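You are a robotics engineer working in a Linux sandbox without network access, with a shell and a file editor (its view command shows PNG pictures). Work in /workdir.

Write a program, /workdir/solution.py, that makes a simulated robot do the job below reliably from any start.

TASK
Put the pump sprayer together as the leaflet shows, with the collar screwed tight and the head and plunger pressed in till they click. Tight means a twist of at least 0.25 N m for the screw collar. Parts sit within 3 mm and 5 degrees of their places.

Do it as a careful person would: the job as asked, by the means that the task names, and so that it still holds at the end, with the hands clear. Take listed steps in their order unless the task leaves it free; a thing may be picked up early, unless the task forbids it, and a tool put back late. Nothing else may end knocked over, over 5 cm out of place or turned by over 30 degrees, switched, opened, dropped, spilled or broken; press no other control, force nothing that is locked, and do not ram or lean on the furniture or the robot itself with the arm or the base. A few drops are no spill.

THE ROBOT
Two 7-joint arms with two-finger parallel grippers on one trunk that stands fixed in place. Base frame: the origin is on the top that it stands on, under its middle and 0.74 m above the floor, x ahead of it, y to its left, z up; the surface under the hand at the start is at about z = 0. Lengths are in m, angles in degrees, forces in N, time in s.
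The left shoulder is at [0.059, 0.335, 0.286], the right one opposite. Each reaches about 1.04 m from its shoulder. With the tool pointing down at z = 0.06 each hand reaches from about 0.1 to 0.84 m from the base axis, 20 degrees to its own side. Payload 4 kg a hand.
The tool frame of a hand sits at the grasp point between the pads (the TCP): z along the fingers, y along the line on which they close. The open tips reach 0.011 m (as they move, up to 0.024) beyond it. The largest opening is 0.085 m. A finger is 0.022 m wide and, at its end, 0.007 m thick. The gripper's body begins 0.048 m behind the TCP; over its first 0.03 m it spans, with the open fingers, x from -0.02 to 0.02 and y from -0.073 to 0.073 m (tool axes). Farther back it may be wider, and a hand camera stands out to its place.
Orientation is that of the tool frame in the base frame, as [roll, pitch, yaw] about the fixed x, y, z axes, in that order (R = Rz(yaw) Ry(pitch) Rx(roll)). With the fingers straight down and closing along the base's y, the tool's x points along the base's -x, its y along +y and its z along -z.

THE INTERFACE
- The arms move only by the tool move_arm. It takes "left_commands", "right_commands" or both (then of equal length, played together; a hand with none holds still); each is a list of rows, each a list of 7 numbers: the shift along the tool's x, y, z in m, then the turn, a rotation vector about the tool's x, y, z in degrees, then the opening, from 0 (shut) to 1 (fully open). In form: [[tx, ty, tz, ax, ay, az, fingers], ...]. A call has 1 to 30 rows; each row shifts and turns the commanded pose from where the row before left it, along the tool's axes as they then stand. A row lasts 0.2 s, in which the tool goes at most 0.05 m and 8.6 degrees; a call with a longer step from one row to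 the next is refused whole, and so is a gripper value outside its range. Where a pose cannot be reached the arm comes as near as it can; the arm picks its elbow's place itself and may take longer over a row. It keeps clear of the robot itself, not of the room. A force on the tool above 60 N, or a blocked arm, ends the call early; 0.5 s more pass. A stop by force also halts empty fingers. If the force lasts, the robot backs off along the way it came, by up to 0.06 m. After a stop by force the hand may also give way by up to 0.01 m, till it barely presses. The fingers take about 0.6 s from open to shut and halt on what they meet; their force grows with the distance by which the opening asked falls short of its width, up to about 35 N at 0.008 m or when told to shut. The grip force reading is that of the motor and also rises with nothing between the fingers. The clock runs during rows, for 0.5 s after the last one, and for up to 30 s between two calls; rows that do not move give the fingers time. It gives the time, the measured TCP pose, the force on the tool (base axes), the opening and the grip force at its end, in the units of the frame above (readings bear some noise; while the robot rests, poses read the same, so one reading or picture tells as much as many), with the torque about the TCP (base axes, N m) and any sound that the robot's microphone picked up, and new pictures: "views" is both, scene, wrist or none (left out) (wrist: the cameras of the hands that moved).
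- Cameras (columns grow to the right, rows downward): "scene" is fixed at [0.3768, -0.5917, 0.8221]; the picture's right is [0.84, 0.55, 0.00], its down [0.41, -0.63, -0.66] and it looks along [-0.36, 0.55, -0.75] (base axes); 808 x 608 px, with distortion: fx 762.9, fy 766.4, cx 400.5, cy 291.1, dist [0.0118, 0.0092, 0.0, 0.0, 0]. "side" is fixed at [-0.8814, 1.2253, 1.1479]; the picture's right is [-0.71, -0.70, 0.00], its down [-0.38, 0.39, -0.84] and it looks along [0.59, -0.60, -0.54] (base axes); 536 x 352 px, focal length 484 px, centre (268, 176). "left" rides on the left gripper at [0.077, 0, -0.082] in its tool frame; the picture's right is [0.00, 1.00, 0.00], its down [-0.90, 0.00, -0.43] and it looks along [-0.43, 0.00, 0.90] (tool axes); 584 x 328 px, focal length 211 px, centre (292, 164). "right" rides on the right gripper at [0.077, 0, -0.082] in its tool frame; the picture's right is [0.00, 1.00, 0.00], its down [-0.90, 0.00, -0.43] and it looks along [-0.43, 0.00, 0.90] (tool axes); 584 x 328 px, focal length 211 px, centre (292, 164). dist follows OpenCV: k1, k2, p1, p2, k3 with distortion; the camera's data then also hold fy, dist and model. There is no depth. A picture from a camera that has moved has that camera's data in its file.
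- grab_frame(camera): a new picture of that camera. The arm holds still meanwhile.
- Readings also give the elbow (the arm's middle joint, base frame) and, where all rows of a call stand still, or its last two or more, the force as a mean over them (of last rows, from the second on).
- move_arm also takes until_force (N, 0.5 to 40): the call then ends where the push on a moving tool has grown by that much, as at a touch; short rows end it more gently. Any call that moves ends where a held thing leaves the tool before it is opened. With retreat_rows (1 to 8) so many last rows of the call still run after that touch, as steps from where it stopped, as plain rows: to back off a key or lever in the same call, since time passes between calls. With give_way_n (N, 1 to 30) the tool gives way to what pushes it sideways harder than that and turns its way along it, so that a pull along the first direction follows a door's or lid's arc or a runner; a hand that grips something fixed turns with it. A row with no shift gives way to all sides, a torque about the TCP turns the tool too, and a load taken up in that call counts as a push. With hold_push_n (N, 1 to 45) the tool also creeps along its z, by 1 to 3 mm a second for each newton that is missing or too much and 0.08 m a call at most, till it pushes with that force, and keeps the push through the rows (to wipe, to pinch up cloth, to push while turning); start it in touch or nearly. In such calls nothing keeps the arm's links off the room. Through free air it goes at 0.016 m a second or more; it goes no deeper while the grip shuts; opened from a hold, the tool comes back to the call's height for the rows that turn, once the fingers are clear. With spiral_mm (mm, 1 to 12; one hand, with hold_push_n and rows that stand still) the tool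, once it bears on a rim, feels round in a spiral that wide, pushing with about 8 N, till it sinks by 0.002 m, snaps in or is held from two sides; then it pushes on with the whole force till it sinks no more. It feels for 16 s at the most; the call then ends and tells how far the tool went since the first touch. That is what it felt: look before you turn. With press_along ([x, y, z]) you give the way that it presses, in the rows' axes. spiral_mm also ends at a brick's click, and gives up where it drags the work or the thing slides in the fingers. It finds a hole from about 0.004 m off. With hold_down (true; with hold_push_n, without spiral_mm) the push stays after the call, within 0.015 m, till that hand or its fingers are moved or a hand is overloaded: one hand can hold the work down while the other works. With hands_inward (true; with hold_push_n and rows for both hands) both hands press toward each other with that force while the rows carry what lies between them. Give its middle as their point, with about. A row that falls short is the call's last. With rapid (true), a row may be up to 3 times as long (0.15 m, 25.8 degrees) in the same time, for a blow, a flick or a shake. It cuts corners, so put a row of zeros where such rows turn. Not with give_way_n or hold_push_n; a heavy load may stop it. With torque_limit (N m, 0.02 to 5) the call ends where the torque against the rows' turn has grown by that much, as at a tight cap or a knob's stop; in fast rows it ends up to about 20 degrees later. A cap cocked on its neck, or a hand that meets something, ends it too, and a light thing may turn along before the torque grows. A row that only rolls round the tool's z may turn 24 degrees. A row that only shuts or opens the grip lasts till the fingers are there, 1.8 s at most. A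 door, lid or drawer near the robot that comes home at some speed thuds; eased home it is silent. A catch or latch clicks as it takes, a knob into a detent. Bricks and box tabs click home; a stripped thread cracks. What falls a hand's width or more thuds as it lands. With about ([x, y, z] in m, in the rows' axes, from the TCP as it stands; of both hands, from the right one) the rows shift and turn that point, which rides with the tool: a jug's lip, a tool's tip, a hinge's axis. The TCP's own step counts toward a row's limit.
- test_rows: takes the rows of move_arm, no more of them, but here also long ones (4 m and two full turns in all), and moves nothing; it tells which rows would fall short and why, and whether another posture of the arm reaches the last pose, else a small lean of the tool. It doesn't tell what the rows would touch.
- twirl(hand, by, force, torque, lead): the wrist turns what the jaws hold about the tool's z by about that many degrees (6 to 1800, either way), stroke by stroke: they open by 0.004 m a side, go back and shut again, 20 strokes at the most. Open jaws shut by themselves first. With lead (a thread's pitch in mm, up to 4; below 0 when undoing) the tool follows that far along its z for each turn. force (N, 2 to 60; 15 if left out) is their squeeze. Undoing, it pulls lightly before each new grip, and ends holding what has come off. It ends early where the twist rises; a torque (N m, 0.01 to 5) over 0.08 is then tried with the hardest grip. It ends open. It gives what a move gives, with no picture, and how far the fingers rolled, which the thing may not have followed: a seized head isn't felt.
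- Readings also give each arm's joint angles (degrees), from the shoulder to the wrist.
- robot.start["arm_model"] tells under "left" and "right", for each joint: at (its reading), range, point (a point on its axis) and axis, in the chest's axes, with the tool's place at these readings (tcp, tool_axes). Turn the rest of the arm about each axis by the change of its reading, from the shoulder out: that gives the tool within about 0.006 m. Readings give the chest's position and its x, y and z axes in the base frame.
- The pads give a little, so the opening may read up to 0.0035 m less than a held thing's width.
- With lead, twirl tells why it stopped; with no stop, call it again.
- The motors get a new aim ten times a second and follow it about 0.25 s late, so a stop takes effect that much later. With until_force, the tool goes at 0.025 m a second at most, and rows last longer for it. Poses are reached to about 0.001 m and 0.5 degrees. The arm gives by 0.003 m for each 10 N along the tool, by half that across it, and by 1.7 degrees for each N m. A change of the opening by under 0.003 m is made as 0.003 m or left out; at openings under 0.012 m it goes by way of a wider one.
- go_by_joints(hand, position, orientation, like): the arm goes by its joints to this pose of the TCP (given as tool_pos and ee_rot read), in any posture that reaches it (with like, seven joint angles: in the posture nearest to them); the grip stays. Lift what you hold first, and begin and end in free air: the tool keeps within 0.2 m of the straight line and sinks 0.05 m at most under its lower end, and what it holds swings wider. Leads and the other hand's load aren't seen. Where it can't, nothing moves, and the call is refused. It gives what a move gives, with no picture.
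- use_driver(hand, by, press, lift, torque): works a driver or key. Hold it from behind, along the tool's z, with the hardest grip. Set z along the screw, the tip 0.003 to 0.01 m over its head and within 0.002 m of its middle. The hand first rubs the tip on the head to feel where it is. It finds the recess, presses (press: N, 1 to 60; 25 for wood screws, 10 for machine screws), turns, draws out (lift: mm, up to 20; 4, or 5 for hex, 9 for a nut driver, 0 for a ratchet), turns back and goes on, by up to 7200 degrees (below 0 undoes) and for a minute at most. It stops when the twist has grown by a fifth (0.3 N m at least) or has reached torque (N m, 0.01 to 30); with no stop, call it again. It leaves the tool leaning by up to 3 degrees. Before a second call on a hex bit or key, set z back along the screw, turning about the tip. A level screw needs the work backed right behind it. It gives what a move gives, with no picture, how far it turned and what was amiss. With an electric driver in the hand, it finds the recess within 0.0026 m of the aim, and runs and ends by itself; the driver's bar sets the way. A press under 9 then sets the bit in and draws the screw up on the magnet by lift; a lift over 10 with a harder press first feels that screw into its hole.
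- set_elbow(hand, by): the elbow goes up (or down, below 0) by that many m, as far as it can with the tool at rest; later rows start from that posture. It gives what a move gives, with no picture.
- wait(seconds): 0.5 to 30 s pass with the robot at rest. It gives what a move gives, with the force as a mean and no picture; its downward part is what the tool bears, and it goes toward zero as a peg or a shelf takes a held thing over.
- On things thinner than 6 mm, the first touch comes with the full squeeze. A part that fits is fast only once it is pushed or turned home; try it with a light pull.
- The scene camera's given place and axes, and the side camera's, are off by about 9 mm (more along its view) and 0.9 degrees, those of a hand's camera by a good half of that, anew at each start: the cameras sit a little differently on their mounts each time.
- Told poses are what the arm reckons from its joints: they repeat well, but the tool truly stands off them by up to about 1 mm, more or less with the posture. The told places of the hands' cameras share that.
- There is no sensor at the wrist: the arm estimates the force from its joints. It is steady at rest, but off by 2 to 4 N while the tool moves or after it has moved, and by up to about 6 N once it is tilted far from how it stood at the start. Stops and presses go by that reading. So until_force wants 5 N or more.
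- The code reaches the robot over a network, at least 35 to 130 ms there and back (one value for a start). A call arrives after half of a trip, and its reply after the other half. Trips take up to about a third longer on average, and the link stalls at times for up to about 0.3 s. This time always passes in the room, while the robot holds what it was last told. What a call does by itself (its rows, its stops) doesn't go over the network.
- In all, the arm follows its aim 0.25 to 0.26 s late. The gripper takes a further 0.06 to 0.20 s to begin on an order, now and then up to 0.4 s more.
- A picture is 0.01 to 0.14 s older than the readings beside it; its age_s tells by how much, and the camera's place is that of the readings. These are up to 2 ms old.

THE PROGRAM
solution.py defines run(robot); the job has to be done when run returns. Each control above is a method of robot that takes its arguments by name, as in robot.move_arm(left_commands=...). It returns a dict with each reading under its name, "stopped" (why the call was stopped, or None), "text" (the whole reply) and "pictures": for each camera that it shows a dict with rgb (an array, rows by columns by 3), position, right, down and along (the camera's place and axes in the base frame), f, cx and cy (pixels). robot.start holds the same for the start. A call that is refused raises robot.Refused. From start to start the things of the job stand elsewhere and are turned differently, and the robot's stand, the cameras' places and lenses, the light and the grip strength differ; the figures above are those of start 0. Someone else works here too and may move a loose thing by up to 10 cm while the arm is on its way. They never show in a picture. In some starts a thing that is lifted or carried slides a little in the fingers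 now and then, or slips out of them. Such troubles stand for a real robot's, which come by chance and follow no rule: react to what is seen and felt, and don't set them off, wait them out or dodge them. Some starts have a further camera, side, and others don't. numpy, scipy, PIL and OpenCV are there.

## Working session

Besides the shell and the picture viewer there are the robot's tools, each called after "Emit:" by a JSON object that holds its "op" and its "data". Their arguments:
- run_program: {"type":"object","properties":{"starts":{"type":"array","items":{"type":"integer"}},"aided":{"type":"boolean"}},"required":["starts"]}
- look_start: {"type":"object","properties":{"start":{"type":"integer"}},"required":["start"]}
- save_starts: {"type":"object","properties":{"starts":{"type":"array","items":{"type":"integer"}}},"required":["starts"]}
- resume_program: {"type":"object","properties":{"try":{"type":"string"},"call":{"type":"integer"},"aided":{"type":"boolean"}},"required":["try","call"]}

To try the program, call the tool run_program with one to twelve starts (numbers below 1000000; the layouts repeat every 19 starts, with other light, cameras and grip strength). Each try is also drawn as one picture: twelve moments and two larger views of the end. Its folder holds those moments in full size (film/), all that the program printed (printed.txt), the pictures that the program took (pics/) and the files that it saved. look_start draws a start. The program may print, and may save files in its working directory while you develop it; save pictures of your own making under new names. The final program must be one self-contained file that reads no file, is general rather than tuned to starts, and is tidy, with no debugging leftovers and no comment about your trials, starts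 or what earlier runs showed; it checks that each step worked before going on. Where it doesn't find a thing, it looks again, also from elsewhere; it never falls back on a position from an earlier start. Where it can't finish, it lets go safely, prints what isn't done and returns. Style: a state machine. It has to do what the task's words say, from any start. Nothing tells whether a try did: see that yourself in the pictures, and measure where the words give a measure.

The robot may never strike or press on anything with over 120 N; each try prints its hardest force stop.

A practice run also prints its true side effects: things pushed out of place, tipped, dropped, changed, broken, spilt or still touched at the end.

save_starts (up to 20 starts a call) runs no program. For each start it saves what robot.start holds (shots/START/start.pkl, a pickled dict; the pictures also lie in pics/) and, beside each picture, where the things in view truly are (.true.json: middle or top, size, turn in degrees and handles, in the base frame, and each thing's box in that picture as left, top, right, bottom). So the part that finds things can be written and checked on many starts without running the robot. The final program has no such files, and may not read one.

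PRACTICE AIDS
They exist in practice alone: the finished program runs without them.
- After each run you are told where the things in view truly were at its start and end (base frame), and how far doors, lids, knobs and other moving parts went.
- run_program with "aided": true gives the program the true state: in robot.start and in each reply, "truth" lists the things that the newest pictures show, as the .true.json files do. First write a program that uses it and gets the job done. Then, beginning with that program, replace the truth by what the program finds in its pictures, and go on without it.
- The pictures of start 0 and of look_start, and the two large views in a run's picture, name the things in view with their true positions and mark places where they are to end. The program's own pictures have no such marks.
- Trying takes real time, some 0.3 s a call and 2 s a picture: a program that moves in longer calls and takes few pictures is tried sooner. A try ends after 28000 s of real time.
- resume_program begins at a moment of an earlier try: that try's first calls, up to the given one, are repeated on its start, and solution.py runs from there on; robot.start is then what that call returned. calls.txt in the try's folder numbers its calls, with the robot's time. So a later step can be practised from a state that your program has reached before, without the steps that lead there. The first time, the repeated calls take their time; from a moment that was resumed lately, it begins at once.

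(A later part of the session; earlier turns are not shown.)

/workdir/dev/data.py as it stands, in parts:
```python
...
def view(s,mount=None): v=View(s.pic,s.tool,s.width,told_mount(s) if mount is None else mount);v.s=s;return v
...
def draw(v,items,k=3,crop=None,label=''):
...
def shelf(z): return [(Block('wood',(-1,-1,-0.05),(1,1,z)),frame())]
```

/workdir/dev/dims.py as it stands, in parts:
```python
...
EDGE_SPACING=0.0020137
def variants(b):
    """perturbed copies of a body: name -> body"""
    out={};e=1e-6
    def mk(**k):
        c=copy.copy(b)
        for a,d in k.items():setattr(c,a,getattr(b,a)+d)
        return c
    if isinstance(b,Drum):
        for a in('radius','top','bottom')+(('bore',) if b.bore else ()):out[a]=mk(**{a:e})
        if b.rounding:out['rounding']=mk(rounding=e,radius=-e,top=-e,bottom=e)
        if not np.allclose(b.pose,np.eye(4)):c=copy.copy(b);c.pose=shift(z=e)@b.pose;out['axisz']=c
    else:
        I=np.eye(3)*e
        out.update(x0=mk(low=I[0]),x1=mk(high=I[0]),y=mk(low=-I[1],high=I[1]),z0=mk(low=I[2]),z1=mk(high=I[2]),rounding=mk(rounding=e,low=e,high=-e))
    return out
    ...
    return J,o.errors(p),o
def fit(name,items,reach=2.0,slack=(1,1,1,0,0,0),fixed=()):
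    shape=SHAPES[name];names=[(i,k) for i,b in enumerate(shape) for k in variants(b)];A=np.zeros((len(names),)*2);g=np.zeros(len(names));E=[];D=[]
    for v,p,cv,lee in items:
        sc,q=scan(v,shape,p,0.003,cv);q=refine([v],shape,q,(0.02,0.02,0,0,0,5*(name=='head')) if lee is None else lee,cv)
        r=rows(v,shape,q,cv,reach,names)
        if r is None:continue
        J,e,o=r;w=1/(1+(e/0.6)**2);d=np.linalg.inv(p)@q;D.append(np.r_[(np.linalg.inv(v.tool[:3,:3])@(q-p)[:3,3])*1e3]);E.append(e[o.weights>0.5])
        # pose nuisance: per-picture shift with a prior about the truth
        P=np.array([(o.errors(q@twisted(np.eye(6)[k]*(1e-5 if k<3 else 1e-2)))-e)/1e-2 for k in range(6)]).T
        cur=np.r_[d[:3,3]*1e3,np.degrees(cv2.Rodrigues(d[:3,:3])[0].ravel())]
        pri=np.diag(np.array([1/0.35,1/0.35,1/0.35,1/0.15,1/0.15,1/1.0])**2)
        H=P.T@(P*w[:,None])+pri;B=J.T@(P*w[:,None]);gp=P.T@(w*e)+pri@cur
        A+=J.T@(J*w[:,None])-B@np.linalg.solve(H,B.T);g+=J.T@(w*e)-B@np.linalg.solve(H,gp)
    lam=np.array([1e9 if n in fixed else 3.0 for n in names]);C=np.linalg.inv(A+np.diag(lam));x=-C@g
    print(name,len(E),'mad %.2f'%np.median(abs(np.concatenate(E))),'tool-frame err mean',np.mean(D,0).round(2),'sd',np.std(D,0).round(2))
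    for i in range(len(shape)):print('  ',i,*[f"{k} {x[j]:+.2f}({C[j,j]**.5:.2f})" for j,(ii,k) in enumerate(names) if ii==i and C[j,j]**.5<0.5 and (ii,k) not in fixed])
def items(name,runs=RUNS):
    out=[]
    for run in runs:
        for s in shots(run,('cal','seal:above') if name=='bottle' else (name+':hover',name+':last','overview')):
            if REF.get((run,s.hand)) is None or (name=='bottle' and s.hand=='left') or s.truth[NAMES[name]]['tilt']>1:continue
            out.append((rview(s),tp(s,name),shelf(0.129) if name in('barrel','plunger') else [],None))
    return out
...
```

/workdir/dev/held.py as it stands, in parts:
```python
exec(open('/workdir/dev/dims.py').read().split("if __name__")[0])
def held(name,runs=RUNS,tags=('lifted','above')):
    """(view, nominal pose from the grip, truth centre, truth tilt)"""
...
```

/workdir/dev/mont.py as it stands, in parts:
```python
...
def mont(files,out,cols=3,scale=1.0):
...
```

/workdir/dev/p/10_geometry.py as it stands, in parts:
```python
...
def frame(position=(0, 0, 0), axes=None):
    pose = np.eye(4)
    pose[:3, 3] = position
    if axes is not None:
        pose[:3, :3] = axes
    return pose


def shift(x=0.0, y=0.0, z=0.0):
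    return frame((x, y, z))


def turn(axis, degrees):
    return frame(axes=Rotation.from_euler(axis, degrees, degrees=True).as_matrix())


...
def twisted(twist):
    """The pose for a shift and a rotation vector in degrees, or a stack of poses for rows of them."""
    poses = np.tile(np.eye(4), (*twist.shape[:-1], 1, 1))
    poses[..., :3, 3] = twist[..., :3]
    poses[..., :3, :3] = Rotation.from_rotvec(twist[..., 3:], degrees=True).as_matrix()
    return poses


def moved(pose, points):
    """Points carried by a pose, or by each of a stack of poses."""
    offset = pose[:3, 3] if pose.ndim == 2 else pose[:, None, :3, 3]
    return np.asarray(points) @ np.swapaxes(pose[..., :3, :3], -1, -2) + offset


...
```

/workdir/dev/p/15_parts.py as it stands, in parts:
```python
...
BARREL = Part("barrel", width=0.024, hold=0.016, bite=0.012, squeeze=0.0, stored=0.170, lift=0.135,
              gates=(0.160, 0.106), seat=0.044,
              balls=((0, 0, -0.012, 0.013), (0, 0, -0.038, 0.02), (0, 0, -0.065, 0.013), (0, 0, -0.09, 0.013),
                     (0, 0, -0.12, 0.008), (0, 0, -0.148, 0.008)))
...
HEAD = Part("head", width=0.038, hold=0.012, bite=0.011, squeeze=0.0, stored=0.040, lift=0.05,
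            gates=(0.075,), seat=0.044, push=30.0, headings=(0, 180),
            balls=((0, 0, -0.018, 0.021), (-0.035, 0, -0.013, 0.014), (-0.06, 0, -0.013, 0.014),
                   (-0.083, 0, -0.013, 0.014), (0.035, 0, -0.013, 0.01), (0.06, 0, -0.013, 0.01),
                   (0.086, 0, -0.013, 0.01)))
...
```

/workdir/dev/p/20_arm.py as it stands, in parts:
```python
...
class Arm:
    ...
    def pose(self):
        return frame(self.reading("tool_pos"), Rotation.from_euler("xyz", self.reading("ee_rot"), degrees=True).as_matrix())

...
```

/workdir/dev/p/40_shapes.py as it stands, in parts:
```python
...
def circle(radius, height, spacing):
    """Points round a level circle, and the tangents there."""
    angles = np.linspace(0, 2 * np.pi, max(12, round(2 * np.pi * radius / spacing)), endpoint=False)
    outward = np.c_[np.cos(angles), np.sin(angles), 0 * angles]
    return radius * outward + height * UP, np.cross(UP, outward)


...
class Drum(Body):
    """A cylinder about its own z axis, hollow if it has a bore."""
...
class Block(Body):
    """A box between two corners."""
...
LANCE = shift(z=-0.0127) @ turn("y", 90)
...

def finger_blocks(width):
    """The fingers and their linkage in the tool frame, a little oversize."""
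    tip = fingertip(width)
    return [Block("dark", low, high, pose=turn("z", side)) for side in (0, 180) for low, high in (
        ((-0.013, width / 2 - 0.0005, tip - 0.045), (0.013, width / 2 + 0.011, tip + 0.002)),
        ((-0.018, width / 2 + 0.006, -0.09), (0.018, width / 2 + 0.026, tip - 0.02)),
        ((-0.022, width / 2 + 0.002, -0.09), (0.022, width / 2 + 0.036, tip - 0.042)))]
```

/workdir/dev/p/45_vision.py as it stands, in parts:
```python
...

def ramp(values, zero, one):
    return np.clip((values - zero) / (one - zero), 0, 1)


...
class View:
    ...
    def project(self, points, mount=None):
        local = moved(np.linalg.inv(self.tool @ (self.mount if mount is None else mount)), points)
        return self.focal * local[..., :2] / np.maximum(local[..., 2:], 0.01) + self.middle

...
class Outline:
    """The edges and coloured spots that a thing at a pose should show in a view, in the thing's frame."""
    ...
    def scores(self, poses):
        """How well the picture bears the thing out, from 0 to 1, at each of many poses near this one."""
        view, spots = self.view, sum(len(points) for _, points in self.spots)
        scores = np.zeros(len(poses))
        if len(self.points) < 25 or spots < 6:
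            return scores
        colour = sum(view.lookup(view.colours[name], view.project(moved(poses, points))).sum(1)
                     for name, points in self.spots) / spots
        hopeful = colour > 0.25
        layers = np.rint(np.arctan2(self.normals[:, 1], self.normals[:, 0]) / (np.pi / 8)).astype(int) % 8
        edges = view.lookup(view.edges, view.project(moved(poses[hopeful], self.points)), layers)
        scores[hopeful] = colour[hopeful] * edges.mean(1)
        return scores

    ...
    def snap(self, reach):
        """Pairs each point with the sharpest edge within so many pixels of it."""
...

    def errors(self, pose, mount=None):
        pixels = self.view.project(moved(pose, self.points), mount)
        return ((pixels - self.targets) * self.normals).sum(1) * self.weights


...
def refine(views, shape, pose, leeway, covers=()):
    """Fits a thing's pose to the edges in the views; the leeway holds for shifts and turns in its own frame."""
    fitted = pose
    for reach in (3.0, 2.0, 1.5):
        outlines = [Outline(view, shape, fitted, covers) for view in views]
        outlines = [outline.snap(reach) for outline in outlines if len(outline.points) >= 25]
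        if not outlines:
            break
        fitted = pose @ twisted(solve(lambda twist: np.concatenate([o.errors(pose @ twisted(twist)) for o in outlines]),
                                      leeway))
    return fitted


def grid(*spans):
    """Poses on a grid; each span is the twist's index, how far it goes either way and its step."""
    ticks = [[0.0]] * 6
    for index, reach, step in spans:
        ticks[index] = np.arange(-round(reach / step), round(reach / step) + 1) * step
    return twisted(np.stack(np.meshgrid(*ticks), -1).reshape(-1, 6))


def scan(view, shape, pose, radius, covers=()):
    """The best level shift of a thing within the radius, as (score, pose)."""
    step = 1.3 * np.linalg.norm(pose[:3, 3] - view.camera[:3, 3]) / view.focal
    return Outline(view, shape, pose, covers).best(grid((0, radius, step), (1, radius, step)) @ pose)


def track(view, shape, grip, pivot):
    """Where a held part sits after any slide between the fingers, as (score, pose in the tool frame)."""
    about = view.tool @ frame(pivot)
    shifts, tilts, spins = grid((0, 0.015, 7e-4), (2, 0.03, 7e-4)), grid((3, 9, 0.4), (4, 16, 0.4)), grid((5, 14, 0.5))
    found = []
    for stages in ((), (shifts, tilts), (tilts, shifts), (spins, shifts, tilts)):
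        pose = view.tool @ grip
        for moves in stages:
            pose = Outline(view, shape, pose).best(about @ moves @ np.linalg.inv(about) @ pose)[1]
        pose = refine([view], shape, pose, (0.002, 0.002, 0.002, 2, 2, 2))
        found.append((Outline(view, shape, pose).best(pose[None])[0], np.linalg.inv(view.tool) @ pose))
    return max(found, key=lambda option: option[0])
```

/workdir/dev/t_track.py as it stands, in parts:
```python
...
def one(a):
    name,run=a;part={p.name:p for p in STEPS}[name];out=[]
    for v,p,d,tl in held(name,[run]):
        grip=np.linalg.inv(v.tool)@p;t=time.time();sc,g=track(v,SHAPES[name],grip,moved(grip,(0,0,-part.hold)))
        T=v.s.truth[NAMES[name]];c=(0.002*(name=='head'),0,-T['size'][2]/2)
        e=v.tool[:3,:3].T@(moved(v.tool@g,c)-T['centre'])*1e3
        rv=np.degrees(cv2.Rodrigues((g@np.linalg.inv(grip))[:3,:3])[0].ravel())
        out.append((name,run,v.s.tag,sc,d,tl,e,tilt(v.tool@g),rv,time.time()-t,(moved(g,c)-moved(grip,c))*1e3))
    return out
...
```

View /workdir/v/a.png

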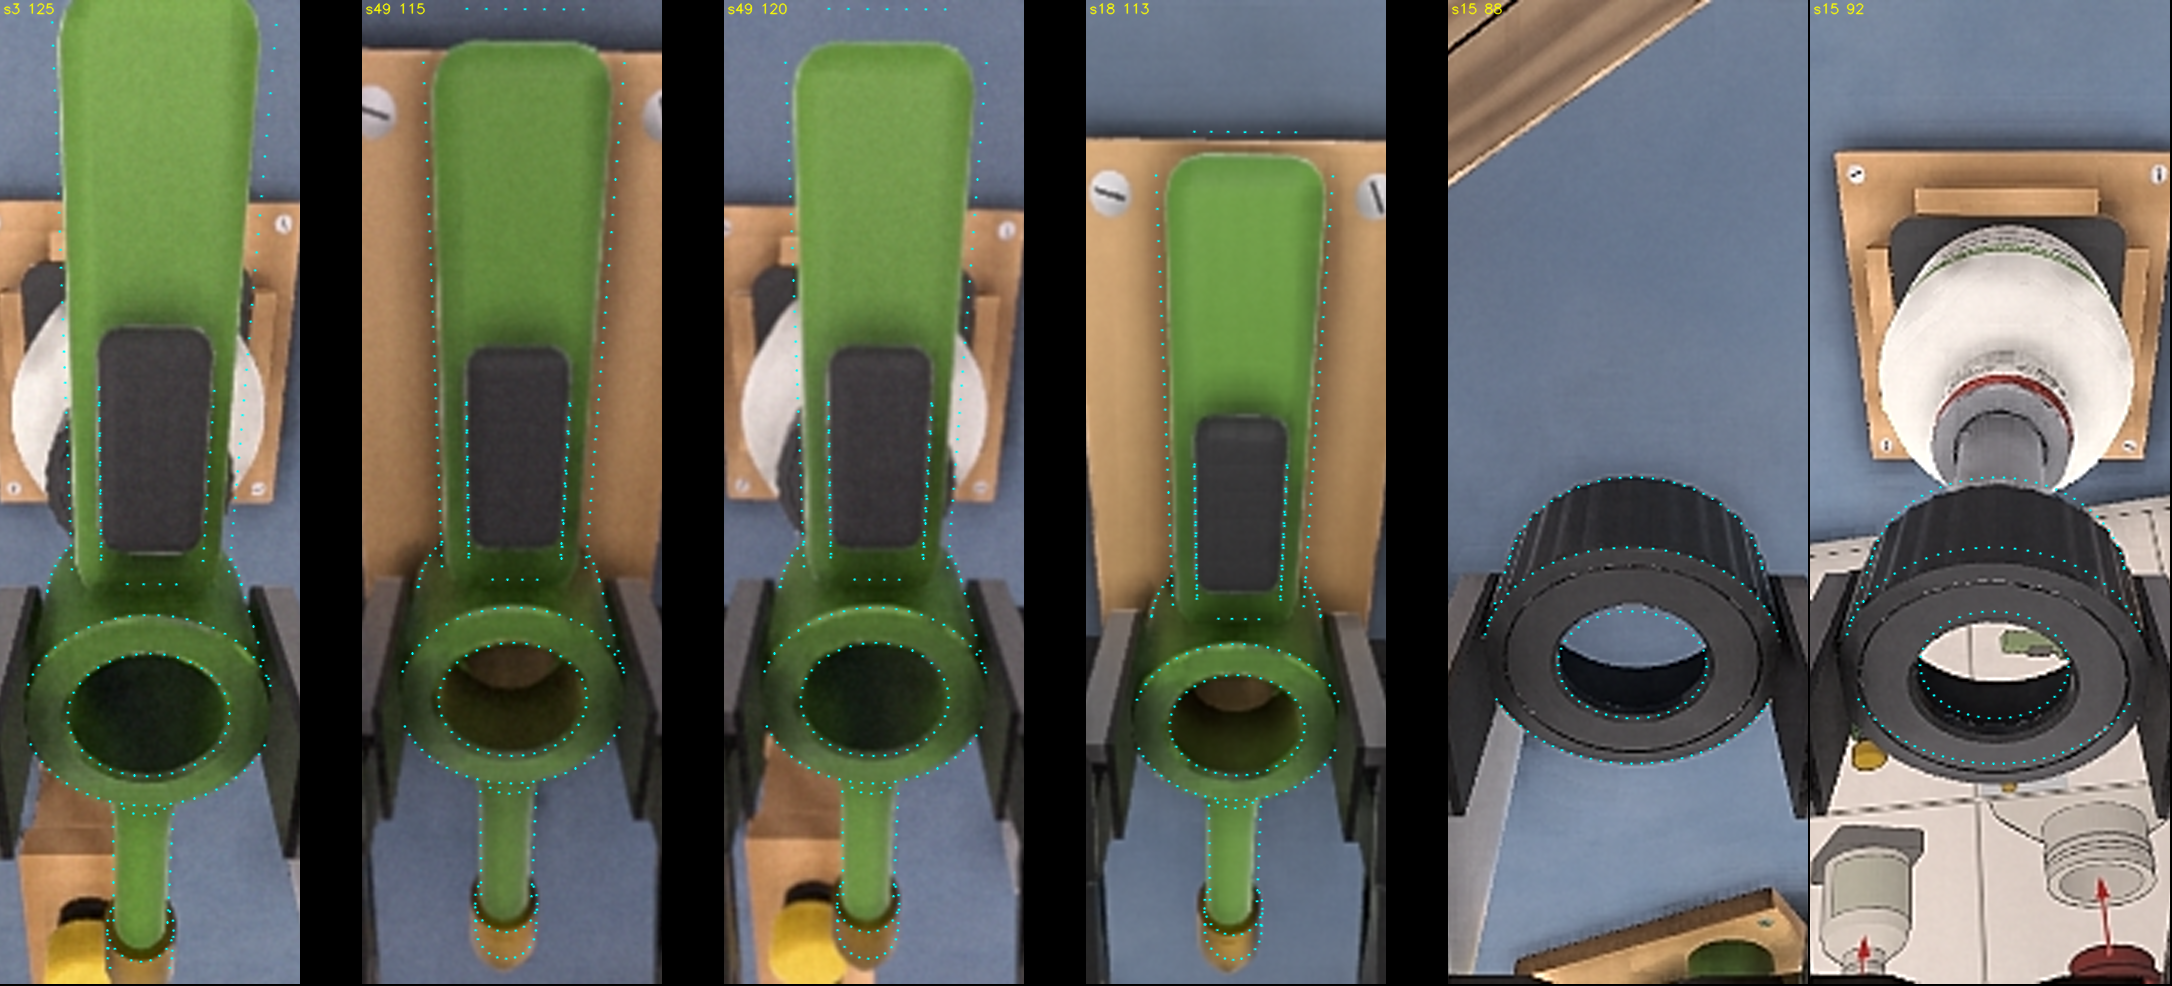

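```bash
cd /workdir && sed -i 's/    for i in range(len(shape)):print/    fit.x=dict(zip(names,x))\n    if quiet:return\n    for i in range(len(shape)):print/; s/slack=(1,1,1,0,0,0),fixed=())/fixed=(),quiet=False)/' dev/dims.py && cat > dev/autofit.py <<'E'
exec(open('/workdir/dev/held.py').read().split("if __name__=='__main__':\n    ims")[0])
def apply(name):
    for (i,k),d in fit.x.items():
        b=SHAPES[name][i];d=d*1e-3
        if k=='axisz':b.pose=shift(z=d)@b.pose
        elif k=='rounding':
            b.rounding+=d
            if isinstance(b,Drum):b.radius-=d;b.top-=d;b.bottom+=d
            else:b.low=b.low+d;b.high=b.high-d
        elif isinstance(b,Drum):setattr(b,k,getattr(b,k)+d)
        else:
            I=np.eye(3)*d
            if k=='x0':b.low=b.low+I[0]
            if k=='x1':b.high=b.high+I[0]
            if k=='y':b.low=b.low-I[1];b.high=b.high+I[1]
            if k=='z0':b.low=b.low+I[2]
            if k=='z1':b.high=b.high+I[2]
def show(name):
    for b in SHAPES[name]:
        r=b.rounding
        print('  ',b.colour,*([np.array([b.radius+r,b.top+r,b.bottom-r,b.bore])] if isinstance(b,Drum) else [b.low-r,b.high+r]),'r %.4f'%r,'z %.4f'%b.pose[2,3])
name=sys.argv[1]
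if name=='head':
    SHAPES['head']=(SHAPES['head'][0],Block('green',(-0.091,-0.011,-0.021),(-0.017,0.011,-0.004),rounding=0.004),Block('dark',(-0.056,-0.007,-0.004),(-0.025,0.007,0.0),rounding=0.0015),*SHAPES['head'][3:])
cv=shelf(0.129) if name in('barrel','plunger') else []
I=[x for x in items(name) if 'overview' not in x[0].s.tag or name=='head']
I+=[(v,p,[],(0.0004,0.0004,0.0004,0.2,0.2,0.5)) for v,p,d,tl in held(name,tags=('above','lifted')) if tl==0 and np.linalg.norm(d)<2]*1
for reach in(4,3,2,2,2):
    fit(name,I,reach,fixed=[(0,'top')]+([(1,'top')] if name=='collar' else []),quiet=True);apply(name)
show(name)
ims=[draw(v,[Outline(v,SHAPES[name],refine([v],SHAPES[name],p,(0.001,0.001,0,0,0,1),c),c)],3,(100,328)) for v,p,c,_ in [I[1],I[2],I[-1],I[-3],I[-9]]]
mont(ims,f'/workdir/v/{name}.png',5)
E
export OMP_NUM_THREADS=1; (python dev/autofit.py head > v/o1.txt & (python dev/autofit.py barrel;python dev/autofit.py plunger;python dev/autofit.py collar) > v/o2.txt; wait); cat v/o1.txt v/o2.txt | cut -c1-150
```

```text
head 99 mad 0.50 tool-frame err mean [ 0.06 -0.    0.07] sd [0.48 0.63 0.17]
head 99 mad 0.50 tool-frame err mean [ 0.07 -0.04  0.11] sd [0.48 0.61 0.24]
head 99 mad 0.25 tool-frame err mean [ 0.14 -0.05  0.08] sd [0.46 0.61 0.18]
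head 99 mad 0.25 tool-frame err mean [ 0.13 -0.06  0.05] sd [0.45 0.61 0.2 ]
head 99 mad 0.25 tool-frame err mean [ 0.14 -0.06  0.01] sd [0.45 0.62 0.21]
   green [ 0.0189 -0.     -0.0288  0.0118] r 0.0000 z 0.0000
   green [-0.0916 -0.0107 -0.0185] [-0.017   0.0107 -0.0038] r 0.0064 z 0.0000
   dark [-0.0573 -0.0067 -0.0069] [-0.0232  0.0067  0.0002] r 0.0035 z 0.0000
   green [0.0056 0.072  0.028  0.    ] r 0.0000 z -0.0102
   yellow [0.0075 0.0848 0.0717 0.    ] r 0.0000 z -0.0125
barrel 76 mad 0.50 tool-frame err mean [-0.2  -0.06  0.08] sd [0.48 0.45 0.17]
barrel 76 mad 0.50 tool-frame err mean [-0.11 -0.07  0.09] sd [0.47 0.41 0.17]
barrel 76 mad 0.37 tool-frame err mean [-0.05 -0.08  0.07] sd [0.42 0.42 0.15]
barrel 76 mad 0.39 tool-frame err mean [-0.07 -0.07  0.08] sd [0.46 0.4  0.17]
barrel 76 mad 0.26 tool-frame err mean [-0.06 -0.08  0.07] sd [0.42 0.4  0.15]
   grey [ 0.0116  0.     -0.0362  0.0091] r 0.0000 z 0.0000
   grey [ 0.0198 -0.036  -0.0386  0.    ] r 0.0000 z 0.0000
   grey [ 0.0126 -0.0395 -0.1024  0.    ] r 0.0000 z 0.0000
   grey [ 0.003  -0.1025 -0.1574  0.    ] r 0.0000 z 0.0000
plunger 69 mad 0.25 tool-frame err mean [-0.02 -0.1   0.08] sd [0.24 0.26 0.15]
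plunger 69 mad 0.25 tool-frame err mean [-0.08 -0.1   0.03] sd [0.25 0.25 0.12]
plunger 69 mad 0.25 tool-frame err mean [-0.08 -0.1   0.02] sd [0.27 0.25 0.1 ]
plunger 69 mad 0.25 tool-frame err mean [-0.07 -0.1   0.01] sd [0.28 0.25 0.11]
plunger 69 mad 0.25 tool-frame err mean [-0.04 -0.1  -0.  ] sd [0.29 0.25 0.11]
   yellow [ 0.0169 -0.     -0.0187  0.    ] r 0.0040 z 0.0000
   dark [ 0.0137 -0.018  -0.0263  0.    ] r 0.0000 z 0.0000
   grey [ 0.0042 -0.0265 -0.1068  0.    ] r 0.0000 z 0.0000
   red [ 0.0084 -0.1058 -0.1146  0.    ] r 0.0009 z 0.0000
collar 81 mad 0.50 tool-frame err mean [-0.06 -0.16 -0.05] sd [0.37 0.32 0.11]
collar 81 mad 0.50 tool-frame err mean [-0.02 -0.16 -0.05] sd [0.37 0.33 0.11]
collar 81 mad 0.50 tool-frame err mean [-0.01 -0.16 -0.04] sd [0.38 0.33 0.11]
collar 81 mad 0.50 tool-frame err mean [ 0.   -0.16 -0.05] sd [0.39 0.33 0.11]
collar 81 mad 0.50 tool-frame err mean [-0.   -0.15 -0.05] sd [0.39 0.32 0.11]
   dark [ 0.0261  0.     -0.0216  0.021 ] r 0.0000 z 0.0000
   dark [ 0.022  -0.0001 -0.003   0.0129] r 0.0000 z 0.0000
```

View /workdir/v/head.png

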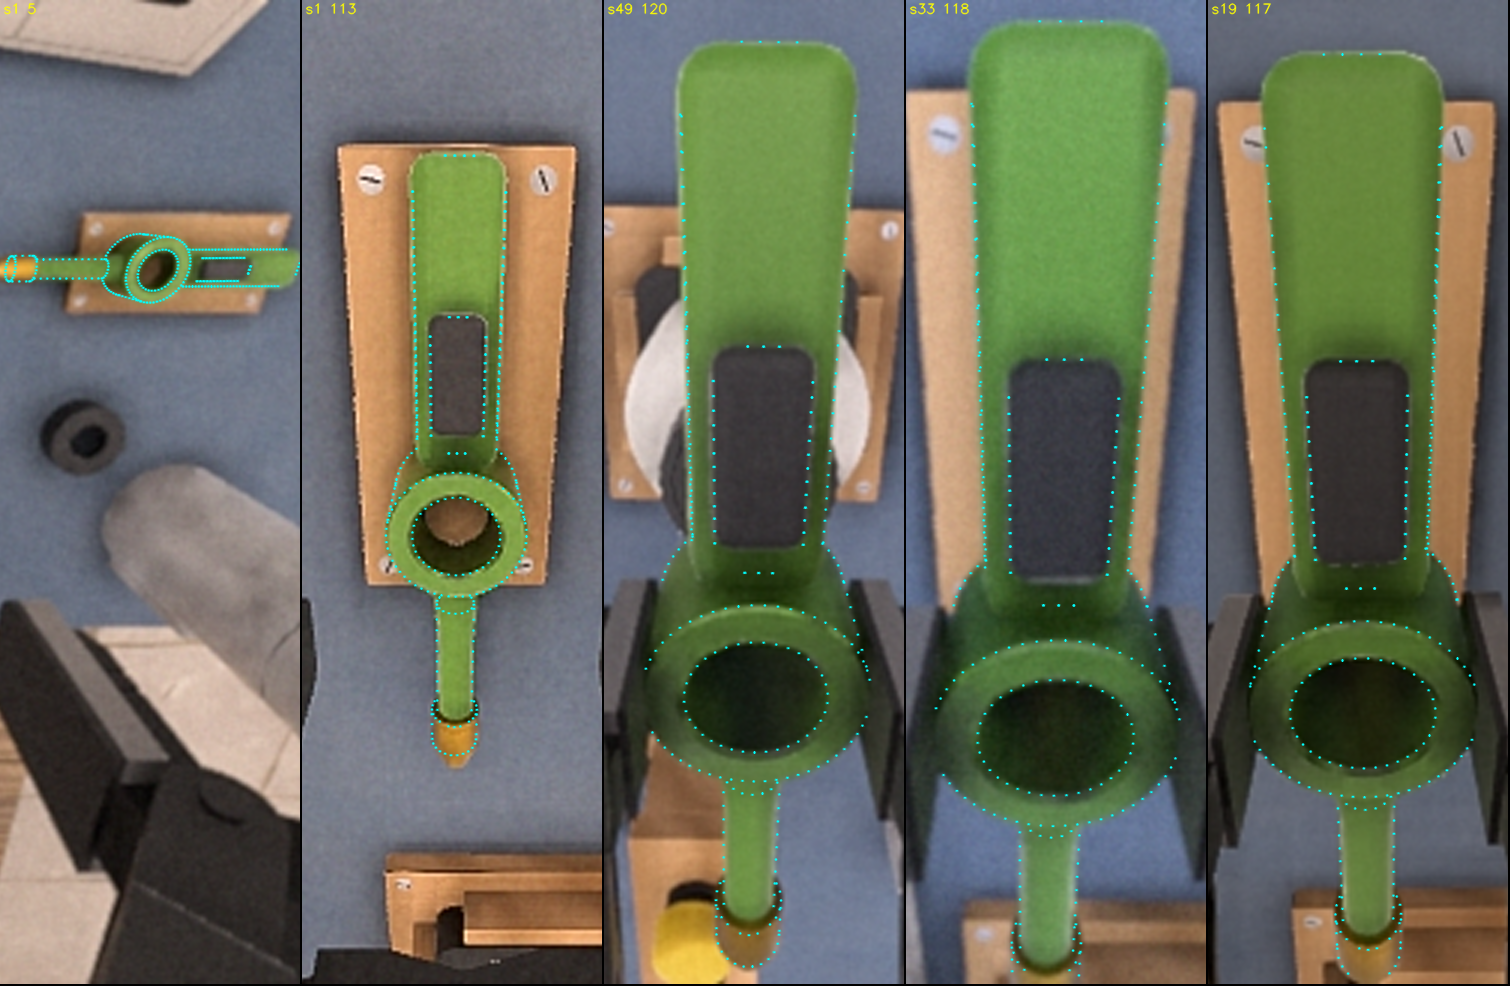

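```bash
cd /workdir && python - <<'E'
s=open('/workdir/dev/p/40_shapes.py').read()
a=s.index("LANCE =");b=s.index("\n\ndef finger_blocks")
s=s[:a]+'''LANCE = shift(z=-0.0122) @ turn("y", 90)
SHAPES = {
    "bottle": (Drum("white", 0.0203, 0, -0.024, bore=0.0155), Drum("white", 0.0462, -0.022, -0.124, rounding=0.027)),
    "seal": (Drum("red", 0.0202, 0, -0.003, bore=0.0131), Drum("red", 0.015, -0.003, -0.012, bore=0.0131)),
    "barrel": (Drum("grey", 0.0116, 0, -0.0365, bore=0.0092), Drum("grey", 0.0198, -0.036, -0.0388),
               Drum("grey", 0.0126, -0.0385, -0.1024), Drum("grey", 0.003, -0.102, -0.157)),
    "collar": (Drum("dark", 0.0261, 0, -0.0216, bore=0.021), Drum("dark", 0.022, -0.0001, -0.003, bore=0.0129)),
    "head": (Drum("green", 0.0189, 0, -0.029, bore=0.0119),
             Block("green", (-0.0916, -0.0107, -0.02), (-0.017, 0.0107, -0.0038), rounding=0.006),
             Block("dark", (-0.0573, -0.0067, -0.0069), (-0.0268, 0.0067, 0.0002), rounding=0.003),
             Drum("green", 0.0056, 0.072, 0.016, pose=LANCE), Drum("yellow", 0.0075, 0.0848, 0.0717, pose=LANCE)),
    "plunger": (Drum("yellow", 0.0169, 0, -0.0187, rounding=0.004), Drum("dark", 0.0137, -0.018, -0.0263),
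                Drum("grey", 0.0042, -0.026, -0.107), Drum("red", 0.0084, -0.1058, -0.1146, rounding=0.001)),
}
'''+s[b:]
open('/workdir/dev/p/40_shapes.py','w').write(s)
s=open('/workdir/dev/p/45_vision.py').read()
a=s.index("    def errors(");b=s.index("def grid(")
s=s[:a]+'''    def errors(self, pose, mount=None, slack=0.7):
        """Weighted misses of the paired points; those beyond the slack, in pixels, count for less and less."""
        misses = ((self.view.project(moved(pose, self.points), mount) - self.targets) * self.normals).sum(1)
        eased = np.sign(misses) * slack * np.sqrt(np.log1p((misses / slack) ** 2))
        return eased * self.weights / (EDGE_ERROR * math.sqrt(len(misses)))


def solve(errors, leeway, start):
    """The likeliest changes, given the errors that they leave and how large each may be expected to be."""
    leeway, changes = np.asarray(leeway, float), np.array(start, float)
    free = leeway > 0

    def residuals(shares):
        changes[free] = shares * leeway[free]
        return np.r_[errors(changes), shares]

    residuals(least_squares(residuals, changes[free] / leeway[free], method="lm", xtol=1e-4, diff_step=1e-4).x)
    return changes


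def refine(views, shape, pose, leeway, covers=(), about=None, start=None):
    """Fits a thing's pose to the edges in the views.

    The leeway tells how far it may be from the given pose, as shifts and turns in its own frame or in the
    frame about. The search begins at the pose start, if there is one.
    """
    about = pose if about is None else about
    relative = np.linalg.inv(about) @ pose
    twist = np.zeros(6) if start is None else twist_of(np.linalg.inv(about) @ start @ np.linalg.inv(relative))
    for reach in (3.0, 2.0, 1.5):
        outlines = [Outline(view, shape, about @ twisted(twist) @ relative, covers) for view in views]
        outlines = [outline.snap(reach) for outline in outlines if len(outline.points) >= FEWEST_POINTS]
        if outlines:
            twist = solve(lambda each: np.concatenate([o.errors(about @ twisted(each) @ relative) for o in outlines]),
                          leeway, twist)
    return about @ twisted(twist) @ relative


def score(view, shape, pose, covers=()):
    return Outline(view, shape, pose, covers).scores(pose[None])[0]


'''+s[b:]
a=s.index("def track(")
s=s[:a]+'''def track(view, part, grip):
    """Where a held part sits after any slide between the fingers, as (score, pose in the tool frame)."""
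    shape, held = SHAPES[part.name], view.tool @ grip
    about = view.tool @ frame(moved(grip, (0, 0, -part.hold)))
    spin = 2.0 if part is HEAD else 0.0
    still = refine([view], shape, held, (4e-4, 3e-4, 3e-4, 0.3, 0.3, spin / 4), about=about)
    found = [(score(view, shape, still) + SLIDE_DOUBT, still)]
    shifts, tilts = grid((0, 0.015, 7e-4), (2, 0.03, 7e-4)), grid((3, 9, 0.4), (4, 16, 0.4))
    for stages in ((shifts, tilts), (tilts, shifts), (grid((5, 7 * spin, 0.5)), grid((2, 0.03, 5e-4)), tilts)):
        pose = held
        for moves in stages:
            pose = Outline(view, shape, pose).best(about @ moves @ np.linalg.inv(about) @ pose)[1]
        pose = refine([view], shape, held, (0.003, 5e-4, 0.01, 1.5, 1.5, spin), about=about, start=pose)
        found.append((score(view, shape, pose), pose))
    best, pose = max(found, key=lambda option: option[0])
    return best, np.linalg.inv(view.tool) @ pose
'''
s=s.replace("len(self.points) < 25","len(self.points) < FEWEST_POINTS")
s=s.replace("def ramp(","EDGE_ERROR = 0.15       # pixels by which a whole outline may be off\nFEWEST_POINTS = 25\nSLIDE_DOUBT = 0.04      # how much better a slide has to fit the picture to be believed\n\n\ndef ramp(",1)
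open('/workdir/dev/p/45_vision.py','w').write(s)
s=open('/workdir/dev/p/10_geometry.py').read()
s=s.replace('''def moved(pose, points):''','''def twist_of(pose):
    return np.r_[pose[:3, 3], Rotation.from_matrix(pose[:3, :3]).as_rotvec(degrees=True)]


def moved(pose, points):''')
open('/workdir/dev/p/10_geometry.py','w').write(s)
s=open('/workdir/dev/t_track.py').read()
s=s.replace("track(v,SHAPES[name],grip,moved(grip,(0,0,-part.hold)))","track(v,part,grip)")
open('/workdir/dev/t_track.py','w').write(s)
s=open('/workdir/dev/dims.py').read()
s=s.replace("def variants","def _err(o,pose): return ((o.view.project(moved(pose,o.points))-o.targets)*o.normals).sum(1)*o.weights\ndef variants").replace("o.errors(","_err(o,")
open('/workdir/dev/dims.py','w').write(s)
E
sed -i 's/, xtol=1e-4, diff_step=1e-4)/, xtol=1e-4)/' dev/p/45_vision.py
export OMP_NUM_THREADS=1; python dev/t_track.py barrel collar head plunger
```

```text
barrel lifted 17 score min 0.65 med 0.69 shift [-0.54 -0.03  0.74] [0.57 0.19 0.95] rot [ 0.02  0.15 -0.  ] [0.14 0.27 0.  ] t 0.4
barrel above 15 score min 0.58 med 0.67 shift [-0.72  0.01  1.25] [0.82 0.28 1.05] rot [-0.04  0.36  0.  ] [0.18 0.3  0.  ] t 0.4
   start11 0.75 true d [-0.9  0.7 -0.9] 1 err [-0.8 -0.3  1.4] tilt 0.6 [-0.2  0.1  0. ]
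   start12 0.67 true d [-0.8 -0.3 -0.1] 0 err [-0.8  0.3  2.5] tilt 0.2 [-0.1  0.2  0. ]
   start2 0.62 true d [-0.3  0.1 20.3] 0 err [ 0.8 -0.4  0.2] tilt 0.4 [ 0.5  0.2 -0. ]
   start9 0.70 true d [-2.3  0.5  3.7] 2 err [-1.2 -0.5  1.7] tilt 1.3 [-0.1 -1.2 -0. ]
   start16 0.59 true d [-0.4 -0.2 -0.2] 0 err [-1.2  0.7  2.7] tilt 0.9 [-0.5  0.5  0. ]
   start24 0.58 true d [-0.4  0.5 -0.3] 0 err [-1.3 -0.   3. ] tilt 0.6 [-0.2  0.6  0. ]
   start33 0.66 true d [0.4 0.1 0.2] 1 err [-1.8  0.1  2.2] tilt 0.4 [-0.4  0.1 -0. ]
   start49 0.74 true d [-1.   0.7 17.7] 1 err [-0.7 -0.5  0.2] tilt 0.4 [ 0.  -0.5  0. ]
collar lifted 20 score min 0.55 med 0.83 shift [-0.05 -0.11 -0.01] [0.15 0.14 0.06] rot [ 0.01  0.02 -0.  ] [0.03 0.04 0.  ] t 0.4
collar above 19 score min 0.67 med 0.81 shift [-0.05 -0.13  0.08] [0.19 0.18 0.23] rot [-0.03 -0.37  0.  ] [0.09 0.7  0.  ] t 0.4
   start12 0.74 true d [ 0.7 -0.8  0.1] 0 err [-0.4  0.3  0. ] tilt 1.7 [-0.1 -1.5 -0. ]
   start15 0.85 true d [ 0.9  0.2 -5.6] 0 err [ 0.2 -0.3 -0.2] tilt 0.7 [-0.1  0.7  0. ]
   start24 0.67 true d [ 0.4 -0.3  0.2] 0 err [-0.8 -0.1  0.6] tilt 2.0 [-0.2 -1.9 -0. ]
   start27 0.76 true d [-0.3  0.2  0.2] 0 err [ 0.4 -0.5 -0.2] tilt 1.7 [-0.3 -1.6  0. ]
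   start49 0.79 true d [0.1 0.  0.4] 0 err [-0.4 -0.2  0.2] tilt 1.7 [-0.  -1.9 -0. ]
head lifted 19 score min 0.72 med 0.78 shift [-0.01 -0.12  0.09] [0.12 0.23 0.12] rot [-0.01 -0.01  0.06] [0.03 0.04 0.2 ] t 0.8
head above 17 score min 0.73 med 0.77 shift [-0.02 -0.18  0.08] [0.12 0.19 0.11] rot [-0.02 -0.    0.13] [0.02 0.04 0.19] t 0.7
   start7 0.70 true d [-0.1  0.3 -0.6] 2 err [-0.2  0.1  1.2] tilt 1.9 [-0.1 -1.9 -1.7]
   start33 0.84 true d [-0.4 -0.4  0.2] 2 err [0.1 0.1 0.3] tilt 2.0 [ 0.1 -1.9  1.8]
plunger lifted 19 score min 0.83 med 0.89 shift [ 0.01 -0.15  0.03] [0.18 0.27 0.07] rot [ 0.04 -0.01  0.  ] [0.15 0.05 0.  ] t 0.3
plunger above 15 score min 0.79 med 0.90 shift [ 0.12 -0.08  0.07] [0.26 0.2  0.1 ] rot [-0.    0.02 -0.  ] [0.12 0.04 0.  ] t 0.3
   start16 0.84 true d [ 0.2 -1.5  0.3] 1 err [-1.   0.6  0.3] tilt 0.6 [ 0.2 -0.5  0. ]
   start18 0.94 true d [ 0.3 -1.4 -0.2] 1 err [-0.3  0.6  0.2] tilt 0.4 [0.4 0.  0. ]
   start33 0.89 true d [ 0.3 -0.1 -0.1] 1 err [-0.3  0.2  0.1] tilt 0.3 [-0.3  0.   0. ]
   start49 0.90 true d [0.  2.1 0.7] 4 err [-0.1  0.6  0.6] tilt 3.7 [-3.6 -0.1 -0. ]
```

```bash
cd /workdir && python - <<'E'
s=open('/workdir/dev/autofit.py').read()
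s=s.replace("for reach in(4,3","if len(sys.argv)>2:I=[x for x in I if not any(k in x[0].s.tag for k in('hover','overview'))]\nfor reach in(4,3").replace("(0.0004,0.0004,0.0004,0.2,0.2,0.5)","(0.0002,0.0003,0.0001,0.1,0.1,0.5*(name=='head'))")
open('/workdir/dev/autofit.py','w').write(s)
s=open('/workdir/dev/dims.py').read()
s=s.replace("sc,q=scan(v,shape,p,0.003,cv);q=refine([v],shape,q,(0.02,0.02,0,0,0,5*(name=='head')) if lee is None else lee,cv)","q=refine([v],shape,scan(v,shape,p,0.003,cv)[1],(0.02,0.02,0,0,0,5*(name=='head')),cv) if lee is None else refine([v],shape,p,lee,cv)")
s=s.replace("[1/0.35,1/0.35,1/0.35,1/0.15,1/0.15,1/1.0]","[1/0.3,1/0.3,1/0.1,1/0.1,1/0.1,1/1.0]")
open('/workdir/dev/dims.py','w').write(s)
E
export OMP_NUM_THREADS=1; (python dev/autofit.py barrel near > v/o1.txt & python dev/autofit.py collar near > v/o2.txt; wait); tail -n 5 v/o1.txt; tail -n 3 v/o2.txt
```

```text
barrel 53 mad 0.50 tool-frame err mean [ 0.04 -0.07  0.  ] sd [0.25 0.28 0.01]
   grey [ 0.0115 -0.     -0.0365  0.0091] r 0.0000 z 0.0000
   grey [ 0.0198 -0.0362 -0.0384  0.    ] r 0.0000 z 0.0000
   grey [ 0.0126 -0.0385 -0.102   0.    ] r 0.0000 z 0.0000
   grey [ 0.0031 -0.102  -0.1573  0.    ] r 0.0000 z 0.0000
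collar 59 mad 0.50 tool-frame err mean [-0.08 -0.09 -0.  ] sd [0.25 0.21 0.02]
   dark [ 0.0261  0.     -0.0214  0.021 ] r 0.0000 z 0.0000
   dark [ 0.022  -0.0001 -0.003   0.0128] r 0.0000 z 0.0000
```

```bash
cd /workdir && python - <<'E'
exec(open('/workdir/dev/held.py').read().split("if __name__=='__main__':\n    ims")[0])
SHAPES['barrel']=(Drum("grey", 0.0115, 0, -0.0365, bore=0.0091), Drum("grey", 0.0198, -0.0362, -0.0384),Drum("grey", 0.0126, -0.038, -0.102), Drum("grey", 0.003, -0.102, -0.157))
ims=[]
for v,p,d,tl in held('barrel',['012_start12','016_start16','016_start24','016_start33'],('above',)):
    sc,g=track(v,BARREL,np.linalg.inv(v.tool)@p)
    for q in(p,v.tool@g):
        o=Outline(v,SHAPES['barrel'],q).snap(1.5);im=draw(v,[],1)
        k=7;im=cv2.resize((255*(v.s.pic['rgb'][...,::-1]/255.)**0.6).astype(np.uint8),None,fx=k,fy=k,interpolation=cv2.INTER_CUBIC)
        px=v.project(moved(q,o.points))
        for a in px:cv2.circle(im,tuple(np.rint((a+0.5)*k-0.5).astype(int)),1,(255,255,0),-1)
        c=px.mean(0).astype(int);im=im[(c[1]-55)*k:(c[1]+75)*k,(c[0]-32)*k:(c[0]+32)*k].copy();cv2.putText(im,'%.2f'%score(v,SHAPES['barrel'],q),(5,20),0,0.7,(0,255,255),2);ims.append(im)
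mont(ims[:4],'/workdir/v/a.png',4)
E
```

```text
(no output)
```

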